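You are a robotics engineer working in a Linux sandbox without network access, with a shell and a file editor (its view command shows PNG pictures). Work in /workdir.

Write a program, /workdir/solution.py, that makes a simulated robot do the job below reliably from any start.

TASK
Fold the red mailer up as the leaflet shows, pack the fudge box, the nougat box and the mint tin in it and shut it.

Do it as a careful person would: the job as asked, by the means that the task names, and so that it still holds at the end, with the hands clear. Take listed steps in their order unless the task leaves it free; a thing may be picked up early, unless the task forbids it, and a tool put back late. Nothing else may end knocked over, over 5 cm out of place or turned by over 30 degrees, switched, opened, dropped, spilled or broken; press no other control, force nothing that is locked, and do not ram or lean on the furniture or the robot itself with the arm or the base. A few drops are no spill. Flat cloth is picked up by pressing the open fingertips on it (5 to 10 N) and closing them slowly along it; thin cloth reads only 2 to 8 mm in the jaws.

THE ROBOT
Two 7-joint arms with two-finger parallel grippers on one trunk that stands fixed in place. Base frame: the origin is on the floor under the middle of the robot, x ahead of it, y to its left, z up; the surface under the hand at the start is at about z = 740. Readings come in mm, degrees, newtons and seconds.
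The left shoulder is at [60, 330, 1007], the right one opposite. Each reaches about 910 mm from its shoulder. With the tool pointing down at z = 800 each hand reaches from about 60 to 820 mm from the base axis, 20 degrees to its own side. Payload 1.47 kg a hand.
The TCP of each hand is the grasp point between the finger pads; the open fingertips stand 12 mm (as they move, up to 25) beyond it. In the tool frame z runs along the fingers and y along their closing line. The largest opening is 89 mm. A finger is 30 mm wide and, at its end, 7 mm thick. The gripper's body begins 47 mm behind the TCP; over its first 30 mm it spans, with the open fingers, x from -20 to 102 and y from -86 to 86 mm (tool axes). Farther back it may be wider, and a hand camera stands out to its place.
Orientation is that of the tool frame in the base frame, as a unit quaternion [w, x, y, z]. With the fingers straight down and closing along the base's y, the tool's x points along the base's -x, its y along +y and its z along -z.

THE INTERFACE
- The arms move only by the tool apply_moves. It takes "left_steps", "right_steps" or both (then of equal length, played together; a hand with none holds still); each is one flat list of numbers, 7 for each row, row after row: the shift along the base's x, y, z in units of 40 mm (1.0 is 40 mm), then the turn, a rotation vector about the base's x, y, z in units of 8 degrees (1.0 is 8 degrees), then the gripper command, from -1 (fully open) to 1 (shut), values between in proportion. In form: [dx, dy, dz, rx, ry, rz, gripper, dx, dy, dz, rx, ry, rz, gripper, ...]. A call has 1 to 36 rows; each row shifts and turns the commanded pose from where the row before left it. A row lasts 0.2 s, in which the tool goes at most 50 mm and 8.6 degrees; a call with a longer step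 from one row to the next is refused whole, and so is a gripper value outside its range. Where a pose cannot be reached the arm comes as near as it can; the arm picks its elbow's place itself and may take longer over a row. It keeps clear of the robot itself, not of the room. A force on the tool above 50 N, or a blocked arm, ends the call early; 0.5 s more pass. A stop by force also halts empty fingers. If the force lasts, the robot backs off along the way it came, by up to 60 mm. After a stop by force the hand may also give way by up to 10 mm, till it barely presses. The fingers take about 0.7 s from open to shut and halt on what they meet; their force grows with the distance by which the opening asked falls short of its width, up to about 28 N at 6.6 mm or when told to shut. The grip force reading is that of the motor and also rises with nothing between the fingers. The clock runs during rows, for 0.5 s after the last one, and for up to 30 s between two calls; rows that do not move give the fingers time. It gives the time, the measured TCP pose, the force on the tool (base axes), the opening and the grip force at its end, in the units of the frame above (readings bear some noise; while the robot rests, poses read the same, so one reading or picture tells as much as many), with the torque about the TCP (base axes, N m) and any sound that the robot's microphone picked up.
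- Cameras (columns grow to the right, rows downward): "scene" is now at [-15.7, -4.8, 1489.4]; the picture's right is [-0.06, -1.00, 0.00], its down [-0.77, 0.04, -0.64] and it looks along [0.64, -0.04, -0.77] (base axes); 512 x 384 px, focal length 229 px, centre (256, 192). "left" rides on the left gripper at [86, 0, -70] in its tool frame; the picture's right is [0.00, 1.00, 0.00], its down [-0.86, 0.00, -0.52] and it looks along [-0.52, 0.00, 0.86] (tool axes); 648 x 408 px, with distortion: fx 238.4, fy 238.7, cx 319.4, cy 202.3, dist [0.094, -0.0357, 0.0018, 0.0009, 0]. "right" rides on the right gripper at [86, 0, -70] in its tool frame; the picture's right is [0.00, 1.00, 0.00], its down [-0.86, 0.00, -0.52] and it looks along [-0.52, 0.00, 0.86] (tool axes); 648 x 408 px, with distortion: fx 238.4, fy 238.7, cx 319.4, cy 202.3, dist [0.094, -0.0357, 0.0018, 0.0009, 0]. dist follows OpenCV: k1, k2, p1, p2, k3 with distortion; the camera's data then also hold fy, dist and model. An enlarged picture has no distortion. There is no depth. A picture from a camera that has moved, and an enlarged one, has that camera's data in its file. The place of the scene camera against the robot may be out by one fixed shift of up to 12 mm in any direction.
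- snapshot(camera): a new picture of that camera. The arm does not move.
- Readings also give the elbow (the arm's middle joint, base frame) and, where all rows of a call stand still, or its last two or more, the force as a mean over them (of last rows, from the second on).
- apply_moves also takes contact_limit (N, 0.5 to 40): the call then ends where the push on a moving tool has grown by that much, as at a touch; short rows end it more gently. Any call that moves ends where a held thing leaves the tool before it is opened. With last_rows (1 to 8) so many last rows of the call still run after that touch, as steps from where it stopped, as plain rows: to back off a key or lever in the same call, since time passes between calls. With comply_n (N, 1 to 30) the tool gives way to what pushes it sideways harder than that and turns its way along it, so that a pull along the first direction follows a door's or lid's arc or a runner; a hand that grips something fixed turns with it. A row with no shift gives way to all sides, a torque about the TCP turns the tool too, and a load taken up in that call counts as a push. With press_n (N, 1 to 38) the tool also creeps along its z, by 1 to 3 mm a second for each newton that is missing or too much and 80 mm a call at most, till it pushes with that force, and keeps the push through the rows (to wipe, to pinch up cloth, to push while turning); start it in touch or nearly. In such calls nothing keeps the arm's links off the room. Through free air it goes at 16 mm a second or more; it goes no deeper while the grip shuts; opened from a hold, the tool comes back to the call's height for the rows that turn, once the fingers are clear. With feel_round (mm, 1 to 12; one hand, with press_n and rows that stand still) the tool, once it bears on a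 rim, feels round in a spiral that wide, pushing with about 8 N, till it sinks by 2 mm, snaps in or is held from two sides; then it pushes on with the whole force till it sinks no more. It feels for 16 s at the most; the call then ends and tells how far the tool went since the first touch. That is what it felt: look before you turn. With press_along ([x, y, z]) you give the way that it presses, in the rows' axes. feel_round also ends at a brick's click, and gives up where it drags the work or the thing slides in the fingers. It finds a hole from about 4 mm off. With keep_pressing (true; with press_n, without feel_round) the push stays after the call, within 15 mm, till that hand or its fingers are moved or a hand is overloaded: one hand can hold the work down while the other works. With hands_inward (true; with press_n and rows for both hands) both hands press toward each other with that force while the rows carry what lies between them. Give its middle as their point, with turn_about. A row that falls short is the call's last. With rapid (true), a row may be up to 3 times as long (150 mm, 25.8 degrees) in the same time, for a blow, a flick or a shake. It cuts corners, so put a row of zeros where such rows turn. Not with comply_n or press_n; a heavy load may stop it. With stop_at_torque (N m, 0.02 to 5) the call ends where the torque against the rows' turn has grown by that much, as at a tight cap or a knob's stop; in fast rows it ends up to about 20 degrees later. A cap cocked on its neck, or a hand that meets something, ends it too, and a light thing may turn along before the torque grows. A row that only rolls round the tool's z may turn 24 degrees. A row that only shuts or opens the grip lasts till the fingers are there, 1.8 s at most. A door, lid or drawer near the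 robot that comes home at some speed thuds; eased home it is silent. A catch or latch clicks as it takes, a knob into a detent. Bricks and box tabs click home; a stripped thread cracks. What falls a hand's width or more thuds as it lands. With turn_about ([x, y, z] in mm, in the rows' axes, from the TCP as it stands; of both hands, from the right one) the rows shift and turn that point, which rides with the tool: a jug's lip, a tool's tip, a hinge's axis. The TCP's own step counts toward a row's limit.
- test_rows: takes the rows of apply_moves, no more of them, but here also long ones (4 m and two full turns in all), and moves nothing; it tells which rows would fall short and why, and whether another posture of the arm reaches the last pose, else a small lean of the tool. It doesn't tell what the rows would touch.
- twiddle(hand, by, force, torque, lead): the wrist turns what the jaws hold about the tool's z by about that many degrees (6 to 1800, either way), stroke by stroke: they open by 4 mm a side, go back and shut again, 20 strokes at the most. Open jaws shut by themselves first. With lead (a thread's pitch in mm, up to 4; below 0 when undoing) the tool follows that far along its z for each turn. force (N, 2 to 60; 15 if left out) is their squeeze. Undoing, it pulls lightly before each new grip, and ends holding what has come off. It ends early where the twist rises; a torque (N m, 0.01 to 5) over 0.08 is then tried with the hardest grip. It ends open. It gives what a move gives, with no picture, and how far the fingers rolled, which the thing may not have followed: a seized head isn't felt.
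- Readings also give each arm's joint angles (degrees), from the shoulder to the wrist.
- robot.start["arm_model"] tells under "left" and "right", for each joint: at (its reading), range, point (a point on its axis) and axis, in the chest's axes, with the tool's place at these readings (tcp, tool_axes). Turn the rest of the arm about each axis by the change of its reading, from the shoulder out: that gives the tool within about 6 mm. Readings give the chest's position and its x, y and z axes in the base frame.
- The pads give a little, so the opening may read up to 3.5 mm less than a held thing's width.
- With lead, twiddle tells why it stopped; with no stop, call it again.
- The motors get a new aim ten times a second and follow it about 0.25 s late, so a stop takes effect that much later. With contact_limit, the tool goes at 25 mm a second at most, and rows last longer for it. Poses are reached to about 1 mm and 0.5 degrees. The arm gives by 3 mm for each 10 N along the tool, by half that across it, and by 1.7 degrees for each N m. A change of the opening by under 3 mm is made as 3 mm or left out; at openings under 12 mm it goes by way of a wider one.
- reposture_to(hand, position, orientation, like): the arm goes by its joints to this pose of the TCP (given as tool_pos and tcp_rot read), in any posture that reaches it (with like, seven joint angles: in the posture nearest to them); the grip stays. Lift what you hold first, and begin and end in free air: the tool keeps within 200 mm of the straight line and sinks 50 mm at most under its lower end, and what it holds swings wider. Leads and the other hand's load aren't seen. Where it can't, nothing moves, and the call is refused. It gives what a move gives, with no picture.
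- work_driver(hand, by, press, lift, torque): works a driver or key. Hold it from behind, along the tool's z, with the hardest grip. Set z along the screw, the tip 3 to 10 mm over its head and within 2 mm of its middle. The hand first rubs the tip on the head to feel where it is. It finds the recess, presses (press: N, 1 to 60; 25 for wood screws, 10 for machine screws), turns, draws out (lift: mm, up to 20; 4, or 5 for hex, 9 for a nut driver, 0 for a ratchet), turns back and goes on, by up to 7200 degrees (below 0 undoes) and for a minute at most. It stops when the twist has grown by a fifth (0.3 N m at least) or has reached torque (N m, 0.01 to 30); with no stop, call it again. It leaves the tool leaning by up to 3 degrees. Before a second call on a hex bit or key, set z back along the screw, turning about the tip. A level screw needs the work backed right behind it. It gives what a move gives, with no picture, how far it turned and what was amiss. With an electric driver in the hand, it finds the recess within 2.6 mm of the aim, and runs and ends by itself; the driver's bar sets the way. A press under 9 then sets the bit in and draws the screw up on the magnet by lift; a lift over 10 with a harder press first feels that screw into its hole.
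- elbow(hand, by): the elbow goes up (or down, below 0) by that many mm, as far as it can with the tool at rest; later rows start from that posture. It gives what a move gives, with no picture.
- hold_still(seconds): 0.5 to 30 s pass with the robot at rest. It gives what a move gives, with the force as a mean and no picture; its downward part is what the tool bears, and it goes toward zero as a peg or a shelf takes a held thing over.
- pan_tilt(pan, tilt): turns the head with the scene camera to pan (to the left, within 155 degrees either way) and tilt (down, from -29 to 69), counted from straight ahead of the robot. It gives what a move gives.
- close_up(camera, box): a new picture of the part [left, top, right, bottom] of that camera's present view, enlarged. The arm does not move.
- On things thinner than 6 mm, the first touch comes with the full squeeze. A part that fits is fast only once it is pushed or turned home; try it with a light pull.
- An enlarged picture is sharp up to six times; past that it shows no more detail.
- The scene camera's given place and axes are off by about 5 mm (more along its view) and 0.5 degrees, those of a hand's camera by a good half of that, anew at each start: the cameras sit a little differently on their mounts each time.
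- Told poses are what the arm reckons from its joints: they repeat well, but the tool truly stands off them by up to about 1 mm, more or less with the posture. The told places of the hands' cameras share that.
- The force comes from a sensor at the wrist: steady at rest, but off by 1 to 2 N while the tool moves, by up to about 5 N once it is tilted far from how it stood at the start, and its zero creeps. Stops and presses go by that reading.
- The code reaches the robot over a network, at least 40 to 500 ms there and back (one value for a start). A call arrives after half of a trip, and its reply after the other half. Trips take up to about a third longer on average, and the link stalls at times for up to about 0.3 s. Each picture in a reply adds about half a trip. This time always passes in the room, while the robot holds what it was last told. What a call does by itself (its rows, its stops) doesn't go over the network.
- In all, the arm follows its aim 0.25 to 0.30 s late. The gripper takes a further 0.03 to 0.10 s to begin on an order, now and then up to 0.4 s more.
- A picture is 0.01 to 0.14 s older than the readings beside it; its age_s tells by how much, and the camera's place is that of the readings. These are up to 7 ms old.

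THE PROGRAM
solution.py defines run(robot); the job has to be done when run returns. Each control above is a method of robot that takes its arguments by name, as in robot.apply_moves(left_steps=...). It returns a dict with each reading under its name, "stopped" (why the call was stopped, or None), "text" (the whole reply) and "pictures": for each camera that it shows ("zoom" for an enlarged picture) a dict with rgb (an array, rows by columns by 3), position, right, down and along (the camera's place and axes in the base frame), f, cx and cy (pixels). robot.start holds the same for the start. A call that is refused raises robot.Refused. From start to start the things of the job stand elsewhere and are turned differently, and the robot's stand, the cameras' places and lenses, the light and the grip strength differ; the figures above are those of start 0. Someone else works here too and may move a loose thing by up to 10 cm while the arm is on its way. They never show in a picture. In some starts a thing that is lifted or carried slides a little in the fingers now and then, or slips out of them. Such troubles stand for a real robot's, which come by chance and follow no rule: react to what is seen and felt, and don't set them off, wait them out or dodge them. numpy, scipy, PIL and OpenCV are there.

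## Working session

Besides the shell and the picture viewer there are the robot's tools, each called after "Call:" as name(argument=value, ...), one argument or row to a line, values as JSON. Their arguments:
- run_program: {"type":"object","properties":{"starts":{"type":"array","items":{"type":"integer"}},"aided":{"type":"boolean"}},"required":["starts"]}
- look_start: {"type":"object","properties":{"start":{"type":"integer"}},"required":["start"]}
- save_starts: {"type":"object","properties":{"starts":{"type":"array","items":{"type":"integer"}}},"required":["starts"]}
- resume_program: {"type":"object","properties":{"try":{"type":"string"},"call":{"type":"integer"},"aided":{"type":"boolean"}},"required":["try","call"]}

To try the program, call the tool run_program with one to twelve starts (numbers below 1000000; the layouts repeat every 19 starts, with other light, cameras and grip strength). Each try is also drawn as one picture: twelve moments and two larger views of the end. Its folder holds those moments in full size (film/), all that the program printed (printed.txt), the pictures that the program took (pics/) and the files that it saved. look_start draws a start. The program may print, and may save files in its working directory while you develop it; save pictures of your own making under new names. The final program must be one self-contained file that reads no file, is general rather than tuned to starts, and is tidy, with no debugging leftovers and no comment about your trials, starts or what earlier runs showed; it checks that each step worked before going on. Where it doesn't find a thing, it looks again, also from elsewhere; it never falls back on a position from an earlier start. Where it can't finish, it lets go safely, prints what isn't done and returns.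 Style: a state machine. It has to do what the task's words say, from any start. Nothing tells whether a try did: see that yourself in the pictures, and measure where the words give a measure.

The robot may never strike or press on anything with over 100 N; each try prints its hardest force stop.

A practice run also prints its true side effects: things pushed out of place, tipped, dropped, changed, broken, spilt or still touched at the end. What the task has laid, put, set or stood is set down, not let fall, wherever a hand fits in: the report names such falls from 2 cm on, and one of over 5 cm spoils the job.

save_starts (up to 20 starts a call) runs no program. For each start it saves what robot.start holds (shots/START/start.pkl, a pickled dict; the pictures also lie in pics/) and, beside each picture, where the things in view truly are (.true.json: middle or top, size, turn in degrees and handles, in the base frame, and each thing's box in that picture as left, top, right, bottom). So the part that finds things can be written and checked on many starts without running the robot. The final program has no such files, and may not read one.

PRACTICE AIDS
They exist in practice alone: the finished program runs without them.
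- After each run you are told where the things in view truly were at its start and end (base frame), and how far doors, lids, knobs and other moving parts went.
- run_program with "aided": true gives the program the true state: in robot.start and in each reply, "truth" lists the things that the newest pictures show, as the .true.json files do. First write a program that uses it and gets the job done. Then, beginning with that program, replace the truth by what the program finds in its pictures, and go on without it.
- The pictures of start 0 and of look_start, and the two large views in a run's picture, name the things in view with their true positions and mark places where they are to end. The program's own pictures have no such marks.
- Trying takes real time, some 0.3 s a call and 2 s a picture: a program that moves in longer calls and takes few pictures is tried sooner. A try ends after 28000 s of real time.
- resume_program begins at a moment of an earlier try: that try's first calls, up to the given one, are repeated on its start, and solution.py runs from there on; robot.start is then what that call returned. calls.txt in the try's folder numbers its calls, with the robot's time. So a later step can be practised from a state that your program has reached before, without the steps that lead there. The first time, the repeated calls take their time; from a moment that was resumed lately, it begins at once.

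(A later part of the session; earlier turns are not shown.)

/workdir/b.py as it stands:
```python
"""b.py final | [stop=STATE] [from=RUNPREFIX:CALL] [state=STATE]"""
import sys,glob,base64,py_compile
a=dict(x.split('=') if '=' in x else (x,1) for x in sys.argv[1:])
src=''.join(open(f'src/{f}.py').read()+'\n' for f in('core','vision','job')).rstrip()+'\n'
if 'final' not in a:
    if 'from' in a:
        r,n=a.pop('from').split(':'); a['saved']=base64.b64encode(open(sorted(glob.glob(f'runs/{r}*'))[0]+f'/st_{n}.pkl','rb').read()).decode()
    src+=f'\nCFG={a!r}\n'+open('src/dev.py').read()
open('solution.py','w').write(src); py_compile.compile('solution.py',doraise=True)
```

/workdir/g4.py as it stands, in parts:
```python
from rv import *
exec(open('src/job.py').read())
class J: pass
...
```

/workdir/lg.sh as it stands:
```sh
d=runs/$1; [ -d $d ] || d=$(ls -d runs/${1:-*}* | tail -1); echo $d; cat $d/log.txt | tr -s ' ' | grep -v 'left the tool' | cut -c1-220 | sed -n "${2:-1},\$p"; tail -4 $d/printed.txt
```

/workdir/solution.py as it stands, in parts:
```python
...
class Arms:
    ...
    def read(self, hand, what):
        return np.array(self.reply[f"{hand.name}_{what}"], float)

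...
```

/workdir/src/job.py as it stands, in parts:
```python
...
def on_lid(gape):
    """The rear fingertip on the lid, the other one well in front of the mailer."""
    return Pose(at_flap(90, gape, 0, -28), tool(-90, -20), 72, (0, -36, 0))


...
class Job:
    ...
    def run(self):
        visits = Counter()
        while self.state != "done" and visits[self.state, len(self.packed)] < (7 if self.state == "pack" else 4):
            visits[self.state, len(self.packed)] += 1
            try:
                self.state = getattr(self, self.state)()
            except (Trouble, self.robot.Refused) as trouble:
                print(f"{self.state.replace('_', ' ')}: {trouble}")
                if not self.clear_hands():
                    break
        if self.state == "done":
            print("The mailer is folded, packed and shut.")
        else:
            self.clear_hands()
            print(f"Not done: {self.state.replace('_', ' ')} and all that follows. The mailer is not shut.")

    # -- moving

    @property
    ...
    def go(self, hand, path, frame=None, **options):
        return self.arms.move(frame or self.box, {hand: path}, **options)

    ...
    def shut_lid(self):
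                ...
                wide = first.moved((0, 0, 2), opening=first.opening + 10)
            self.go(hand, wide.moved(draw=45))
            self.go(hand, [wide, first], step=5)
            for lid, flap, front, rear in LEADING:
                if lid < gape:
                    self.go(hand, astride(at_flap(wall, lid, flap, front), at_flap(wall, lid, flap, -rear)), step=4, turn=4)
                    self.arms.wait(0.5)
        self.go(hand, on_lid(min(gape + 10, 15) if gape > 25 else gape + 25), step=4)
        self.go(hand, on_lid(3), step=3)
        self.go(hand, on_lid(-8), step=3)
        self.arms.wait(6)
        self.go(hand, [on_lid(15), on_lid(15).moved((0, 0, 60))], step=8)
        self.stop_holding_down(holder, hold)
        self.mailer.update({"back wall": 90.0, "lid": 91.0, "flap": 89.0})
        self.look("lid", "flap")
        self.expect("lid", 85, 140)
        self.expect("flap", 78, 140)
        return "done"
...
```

```bash
cd /workdir && python3 g2.py 057; grep -h "SHOVE" runs/057_*/log.txt; grep -h LIDPRESS runs/057_*/log.txt | cut -d' ' -f3- | sort -n | cut -c1-80; echo; bash lg.sh 057_start129 | awk '/fold_right_side/{p=1} /fold_left_side/{p=0} p' | cut -c1-170; bash lg.sh 057_start127 | grep -B6 -A8 "landed" | head -24| cut -c1-150
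```

```text
057_start126 #262 f[2,-44,0] #288 n[3,43,0] #314 m[3,0,-1] #329 M[-2,1,0] #329 m[-15,-5,1] #342 m[5,4,1]
057_start127 #275 f[5,-42,0] #325 n[1,46,0] #351 m[5,4,1] #366 f[-4,-57,0] #378 f[3,-47,0]
057_start128 #294 f[1,-44,-1] #320 n[4,44,0] #346 m[6,0,0] #361 f[-1,-52,0] #373 f[3,-44,0]
057_start129 #321 f[5,-43,-1] #347 n[3,45,0] #373 m[8,3,0] #388 m[-10,2,-2]
057_start130 #269 f[2,-44,0] #295 n[1,45,1] #321 m[4,1,1] #336 n[-2,58,1] #348 n[3,48,-5]
057_start131 #277 f[1,-43,0] #303 n[2,42,1] #329 m[4,0,1] #344 f[1,-49,0]
057_start132 #264 f[3,-45,0] #290 n[4,44,1] #316 m[4,-2,0] #331 m[-15,0,0] #343 m[2,0,0]
057_start133 #264 f[3,-43,0] #290 n[1,45,2] #316 m[5,2,1] #331 f[1,-49,2] #331 m[-14,-9,2] #344 m[3,1,0]
SHOVE mint tin [-20.   0.   0.]
SHOVE fudge box [ -9.2 -13.2   0. ]
SHOVE fudge box [-5.4 -8.7  0. ]
SHOVE mint tin [-20.   0.   0.]
SHOVE nougat box [-7.2 11.5  0. ]
SHOVE fudge box [-4.4 -8.2  0. ]
SHOVE mint tin [-20.   0.   0.]
SHOVE mint tin [-20.   0.   0.]
51.9 [ 0.5 -2.7 12.2] [-45.7  -9.1  43.7]
51.9 [ 0.6  3.  10.6] [-47.3 -10.8  44.1]
51.9 [-0.2  2.8 10.6] [-46.8 -10.   44.4]
51.9 [-0.3 -2.1 14. ] [-45.1 -11.1  43.9]
51.9 [-0.4  1.   7.1] [-47.7 -10.5  43.4]
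51.9 [-0.5  2.8  9.6] [-48.3 -10.7  43.8]
51.9 [-0.8 -2.1  9.2] [-47.4 -10.2  43.7]
51.9 [-1.1 -1.6  6.8] [-48.1  -9.7  43.8]
63.7 [ 0.5 -1.   2.4] [-48.7 -11.1  53.5]
63.7 [ 1.2 -0.9  3.6] [-48.4 -11.   51.8]
63.7 [-0.3 -0.2  2.6] [-49.3  -9.8  52.8]
63.7 [-0.5  0.8  3.2] [-49.4 -10.5  52.7]
63.7 [-0.6 -0.3  3.4] [-48.5 -10.3  52.2]
63.7 [0.3 0.6 3.1] [-48.3  -9.9  51.9]
63.7 [1.5 0.9 3.6] [-48.5 -10.7  52. ]
63.7 [2.2 0.4 3.5] [-48.1  -8.9  52.3]
76.4 [ 2.1 -0.3  1.7] [-46.   -9.8  64.4]
76.4 [1.  0.  2.4] [-46.2  -9.7  64.9]
76.4 [1.8 0.  1.7] [-47.  -10.1  65. ]
76.4 [1.9 0.1 2.9] [-45.3 -10.9  64.9]
76.4 [1.9 0.2 1.5] [-45.7  -9.5  64.8]
76.4 [2.1 0.8 1.5] [-45.9 -10.7  65.3]
76.4 [2.6 0.  2.5] [-45.3  -8.9  64.3]
76.4 [3.5 0.3 2.5] [-45.6 -10.5  64.6]

== #170 fold_right_side t=380
#171 drift right [ 0.6 -1.2 -0.1] [ 0.1 -0.3 -0. ]
#172 look (475,53,3.3) sh=0.63 err(-0.8,0.5,0.3) bw=81/81 row=-1 | lfe~82/88 lbe~87/83 0.2s
#191 FAIL Trouble('the side is not between the fingers')
== #198 fold_right_side t=433
#202 look (476,52,3.2) sh=0.89 err(-0.8,-0.2,0.2) fw=76 row=49/50 | lfe~82/88 lbe~87/83 riw~55/44 0.6s
#205 look (476,52,3.2) sh=0.90 err(-0.7,0.0,0.2) fw=76 | lfe~82/88 lbe~87/83 riw~55/44 0.4s
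#211 look (476,53,3.0) sh=0.59 err(-0.9,0.8,-0.0) bw=79/79 row=48 | lfe~82/88 lbe~87/83 riw~55/44 0.4s
#211 look (521,80,-36.2) sh=0.00 err(43.5,27.6,-39.2) bw=97/79 row=25 | lfe~82/88 lbe~87/83 riw~55/44 0.3s
#213 look (477,53,3.0) sh=0.64 err(-0.4,0.8,0.0) bw=79/79 row=48 | lfe~82/88 lbe~87/83 0.4s
#237 drift right [-0. -1.2 -0.9] [-0. 0.1 0.2]
#238 look (476,52,3.0) sh=0.59 err(-0.3,0.4,-0.0) bw=79/79 row=87 | lfe~82/88 lbe~87/83 rfe~85/89 riw~90/105 0.4s
#238 look (523,69,-32.4) sh=0.03 err(46.5,16.7,-35.4) bw=103/79 row=29 | lfe~82/88 lbe~87/83 rfe~85/89 riw~55/105 0.4s
#240 look (475,52,3.1) sh=0.65 err(-0.7,0.3,0.1) bw=79/79 row=88 | lfe~82/88 lbe~87/83 rfe~85/89 riw~90/105 0.4s
#243 press right [-4.1 3.4 14.6]
#244 heard: click
#276 room fudge box True [-32.5 41.7 -62.4 -22.1]
#276 room fudge box True [-32.5 41.7 -62.4 -22.1]
== #276 pack t=512
#279 look (445,18,0.2) sh=0.86 err(0.8,1.3,0.2) bw=89 lid=1 | lfe~84/89 lwt~90/94 liw~90/85 rfe~84/89 rwt~90/94 riw~90/85 0.5s
#279 item nougat box False [566.0, 282.0, 749.0]
#281 item nougat box True (565,283,-47) err(-0.7,1.1,0.3) z=749.0 tilt=0
#283 FAIL Trouble('the fingers landed on the nougat box')
== #287 pack t=529
#291 look (445,18,0.1) sh=0.86 err(0.5,1.2,0.1) bw=89 lid=2 | lfe~84/89 lwt~90/94 liw~90/85 rfe~84/89 rwt~90/94 riw~90/85 0.5s
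#291 item nougat box False [559.0, 222.0, 749.0]
#293 item nougat box True (559,223,-43) err(-0.2,1.3,0.8) z=749.0 tilt=0
#295 item nougat box True (559,223,-44) err(-0.3,1.1,0.5) z=749.0 tilt=0
== #300 pack t=558
#301 drift left [-0.1 1.5 0.2] [0.3 0.3 0.1]
#303 look (445,18,0.1) sh=0.92 err(0.5,1.2,0.1) bw=89 lid=1 | lfe~84/89 lwt~90/94 liw~90/85 rfe~84/89 rwt~90/94 riw~90/85 0.5s
--
#432 press right [ 1.1 3.9 19.8]
#448 LIDPRESS 76.4 [ 2.1 -0.3 1.7] [-46. -9.8 64.4]
#449 LIDPRESS 63.7 [0.3 0.6 3.1] [-48.3 -9.9 51.9]
#450 LIDPRESS 51.9 [-0.2 2.8 10.6] [-46.8 -10. 44.4]
#457 look (445,15,0.4) sh=0.88 err(-0.1,0.4,-0.6) lid=97 flap=89 | lfe~84/89 liw~90/86 rfe~84/89 rwt~90/94 riw~90/85 0.5s
END #457 t=852 lfe=89 liw=86 llw=93 low=90 lwt=94 rbe=89 rfe=89 riw=85 rlw=95 row=90 rwt=94
pack: the fingers landed on the nougat box
The mailer is folded, packed and shut.
```

```bash
cd /workdir; ls pics | grep -i -E "leaf|lf" ; ls runs/*/pics/*zoom*.png 2>/dev/null | head -5
```

```text
runs/002_start5/pics/001_zoom.png
runs/002_start5/pics/002_zoom.png
runs/002_start5/pics/003_zoom.png
runs/002_start5/pics/004_zoom.png
runs/002_start5/pics/005_zoom.png
```

```bash
cd /workdir && python3 - <<'E'
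from PIL import Image
import glob
fs=sorted(glob.glob('runs/002_start5/pics/*zoom.png'))
ims=[Image.open(f).convert('RGB') for f in fs]; print([(f[-12:],i.size) for f,i in zip(fs,ims)])
W=Image.new('RGB',(1500,1000))
for k,i in enumerate(ims[:6]):
    i.thumbnail((500,500)); W.paste(i,((k%3)*500,(k//3)*500))
W.save('pics/leaf.png')
E
```

```text
[('001_zoom.png', (512, 384)), ('002_zoom.png', (512, 384)), ('003_zoom.png', (512, 384)), ('004_zoom.png', (512, 384)), ('005_zoom.png', (512, 384)), ('006_zoom.png', (512, 384))]
```

View /workdir/pics/leaf.png

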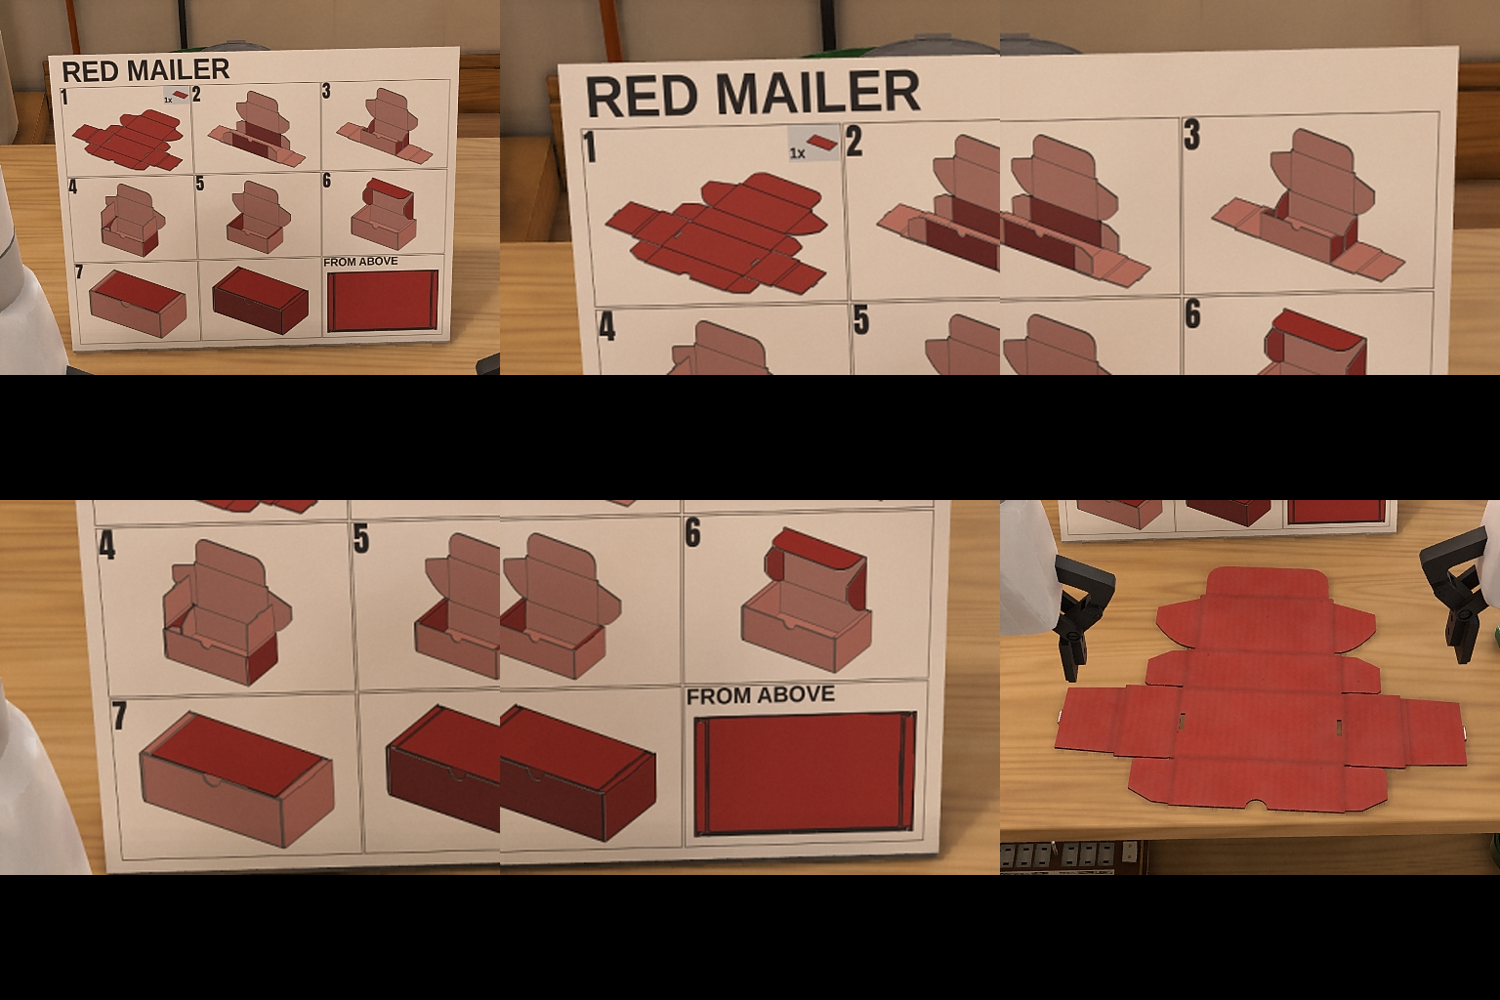

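```bash
cd /workdir && python3 - <<'E'
s=open('src/job.py').read()
def rep(a,b):
    global s
    assert s.count(a)==1,a
    s=s.replace(a,b)
rep('''        self.go(hand, on_lid(3), step=3)
''','')
rep('''            print(f"Not done: {self.state.replace('_', ' ')} and all that follows. The mailer is not shut.")
''','''            print(f"Not done: {self.state.replace('_', ' ')} and all that follows. The mailer is not shut.")
            for item in self.items[len(self.packed):]:
                print(f"The {item.name} is not packed.")
''')
open('src/job.py','w').write(s)
E
python3 b.py final && cp solution.py final_058.py && rm -rf src_058 && cp -r src src_058
python3 -m pyflakes solution.py 2>&1 | head; wc -l solution.py; awk 'length>125' solution.py | wc -l; grep -n -i -E "truth|debug|trial run|start [0-9]|open\(|pickle|log\(" solution.py
python3 - <<'E'
import ast,re
s=open('/workdir/solution.py').read(); t=ast.parse(s)
names=[n.name for n in ast.walk(t) if isinstance(n,(ast.FunctionDef,ast.ClassDef))]+[x.id for n in t.body if isinstance(n,ast.Assign) for y in n.targets for x in ast.walk(y) if isinstance(x,ast.Name)]
print([n for n in names if len(re.findall(r'\b'+n+r'\b',s))<2])
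E
sed -n '/# -- states: packing/,/def hand_for/p' solution.py
```

```text
python3.13: No module named pyflakes
1391 solution.py
1
508:        paleness = np.log(view.rgb[..., 2] / view.rgb[..., 0])
[]
    # -- states: packing

    def pack(self):
        """Pack the next item: the two outer ones first, then the one between them."""
        item = self.items[len(self.packed)]
        self.look("back wall", "lid")
        if not self.lies_inside(item):
            hand, frame = self.hover(item)
            x, y, _ = self.box.into(frame.origin)
            if abs(y) < 240 and -50 < x < 130:  # the hand's camera would meet the wing
                self.nudge(item, Frame(frame.origin, self.box.axes),
                           Frame(self.box.out((x, 285 * hand.side, 0)), self.box.axes))
                return "pack"
            self.pick(item, hand, frame)
            self.place(item)
            self.expect_inside(item)
        for _ in range(3):
            if not (self.clears_walls(item) and self.leaves_gap(item)):
                self.tidy(item)
                self.expect_inside(item)
        if not self.clears_walls(item):
            raise Trouble(f"the {item.name} lies in the way of the flap or a wing")
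        self.packed.append(self.box.into(placed(item.state).origin)[1] - item.slot * item.size[1] / 2)
        return "pack" if len(self.packed) < len(self.items) else "check_items"

    def check_items(self):
        """Setting one item down may shove another into the way of the flap or a wing."""
        self.look("back wall", "lid")
        for item in self.items:
            if self.lies_inside(item) and not self.clears_walls(item):
                self.tidy(item)
                return "check_items"
        return "fold_flap"

    def lies_inside(self, item):
        """Whether the last look shows the item on the mailer's floor."""
        return item.search(self.views, {**self.mailer, "z": self.mailer["z"] + CARD}, (21, 63))

    def expect_inside(self, item):
        self.look("back wall", "lid")
        if not self.lies_inside(item):
            item.state = None
            raise Trouble(f"the {item.name} is not in the mailer")

    def corners(self, item):
        return self.box.into(block_faces(item.size, placed(item.state))[0])

    def clears_walls(self, item):
        """Whether the item is clear of where the flap and the wings go."""
        x, y, _ = self.corners(item).T
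        return x.min() > -40.5 and np.abs(y).max() < 72

    def leaves_gap(self, item):
        """Whether the middle item will fit beside this one."""
        return not item.slot or np.min(item.slot * self.corners(item)[:, 1]) > 58 - item.size[1]

    def spot(self, item):
        """The frame on the mailer's floor where the item is to lie."""
        y = item.slot * (66 - item.size[1] / 2) if item.slot else np.mean(self.packed)
        return Frame(self.box.out((3, y, CARD)), self.box.axes)

    def hand_for(self, frame):
```

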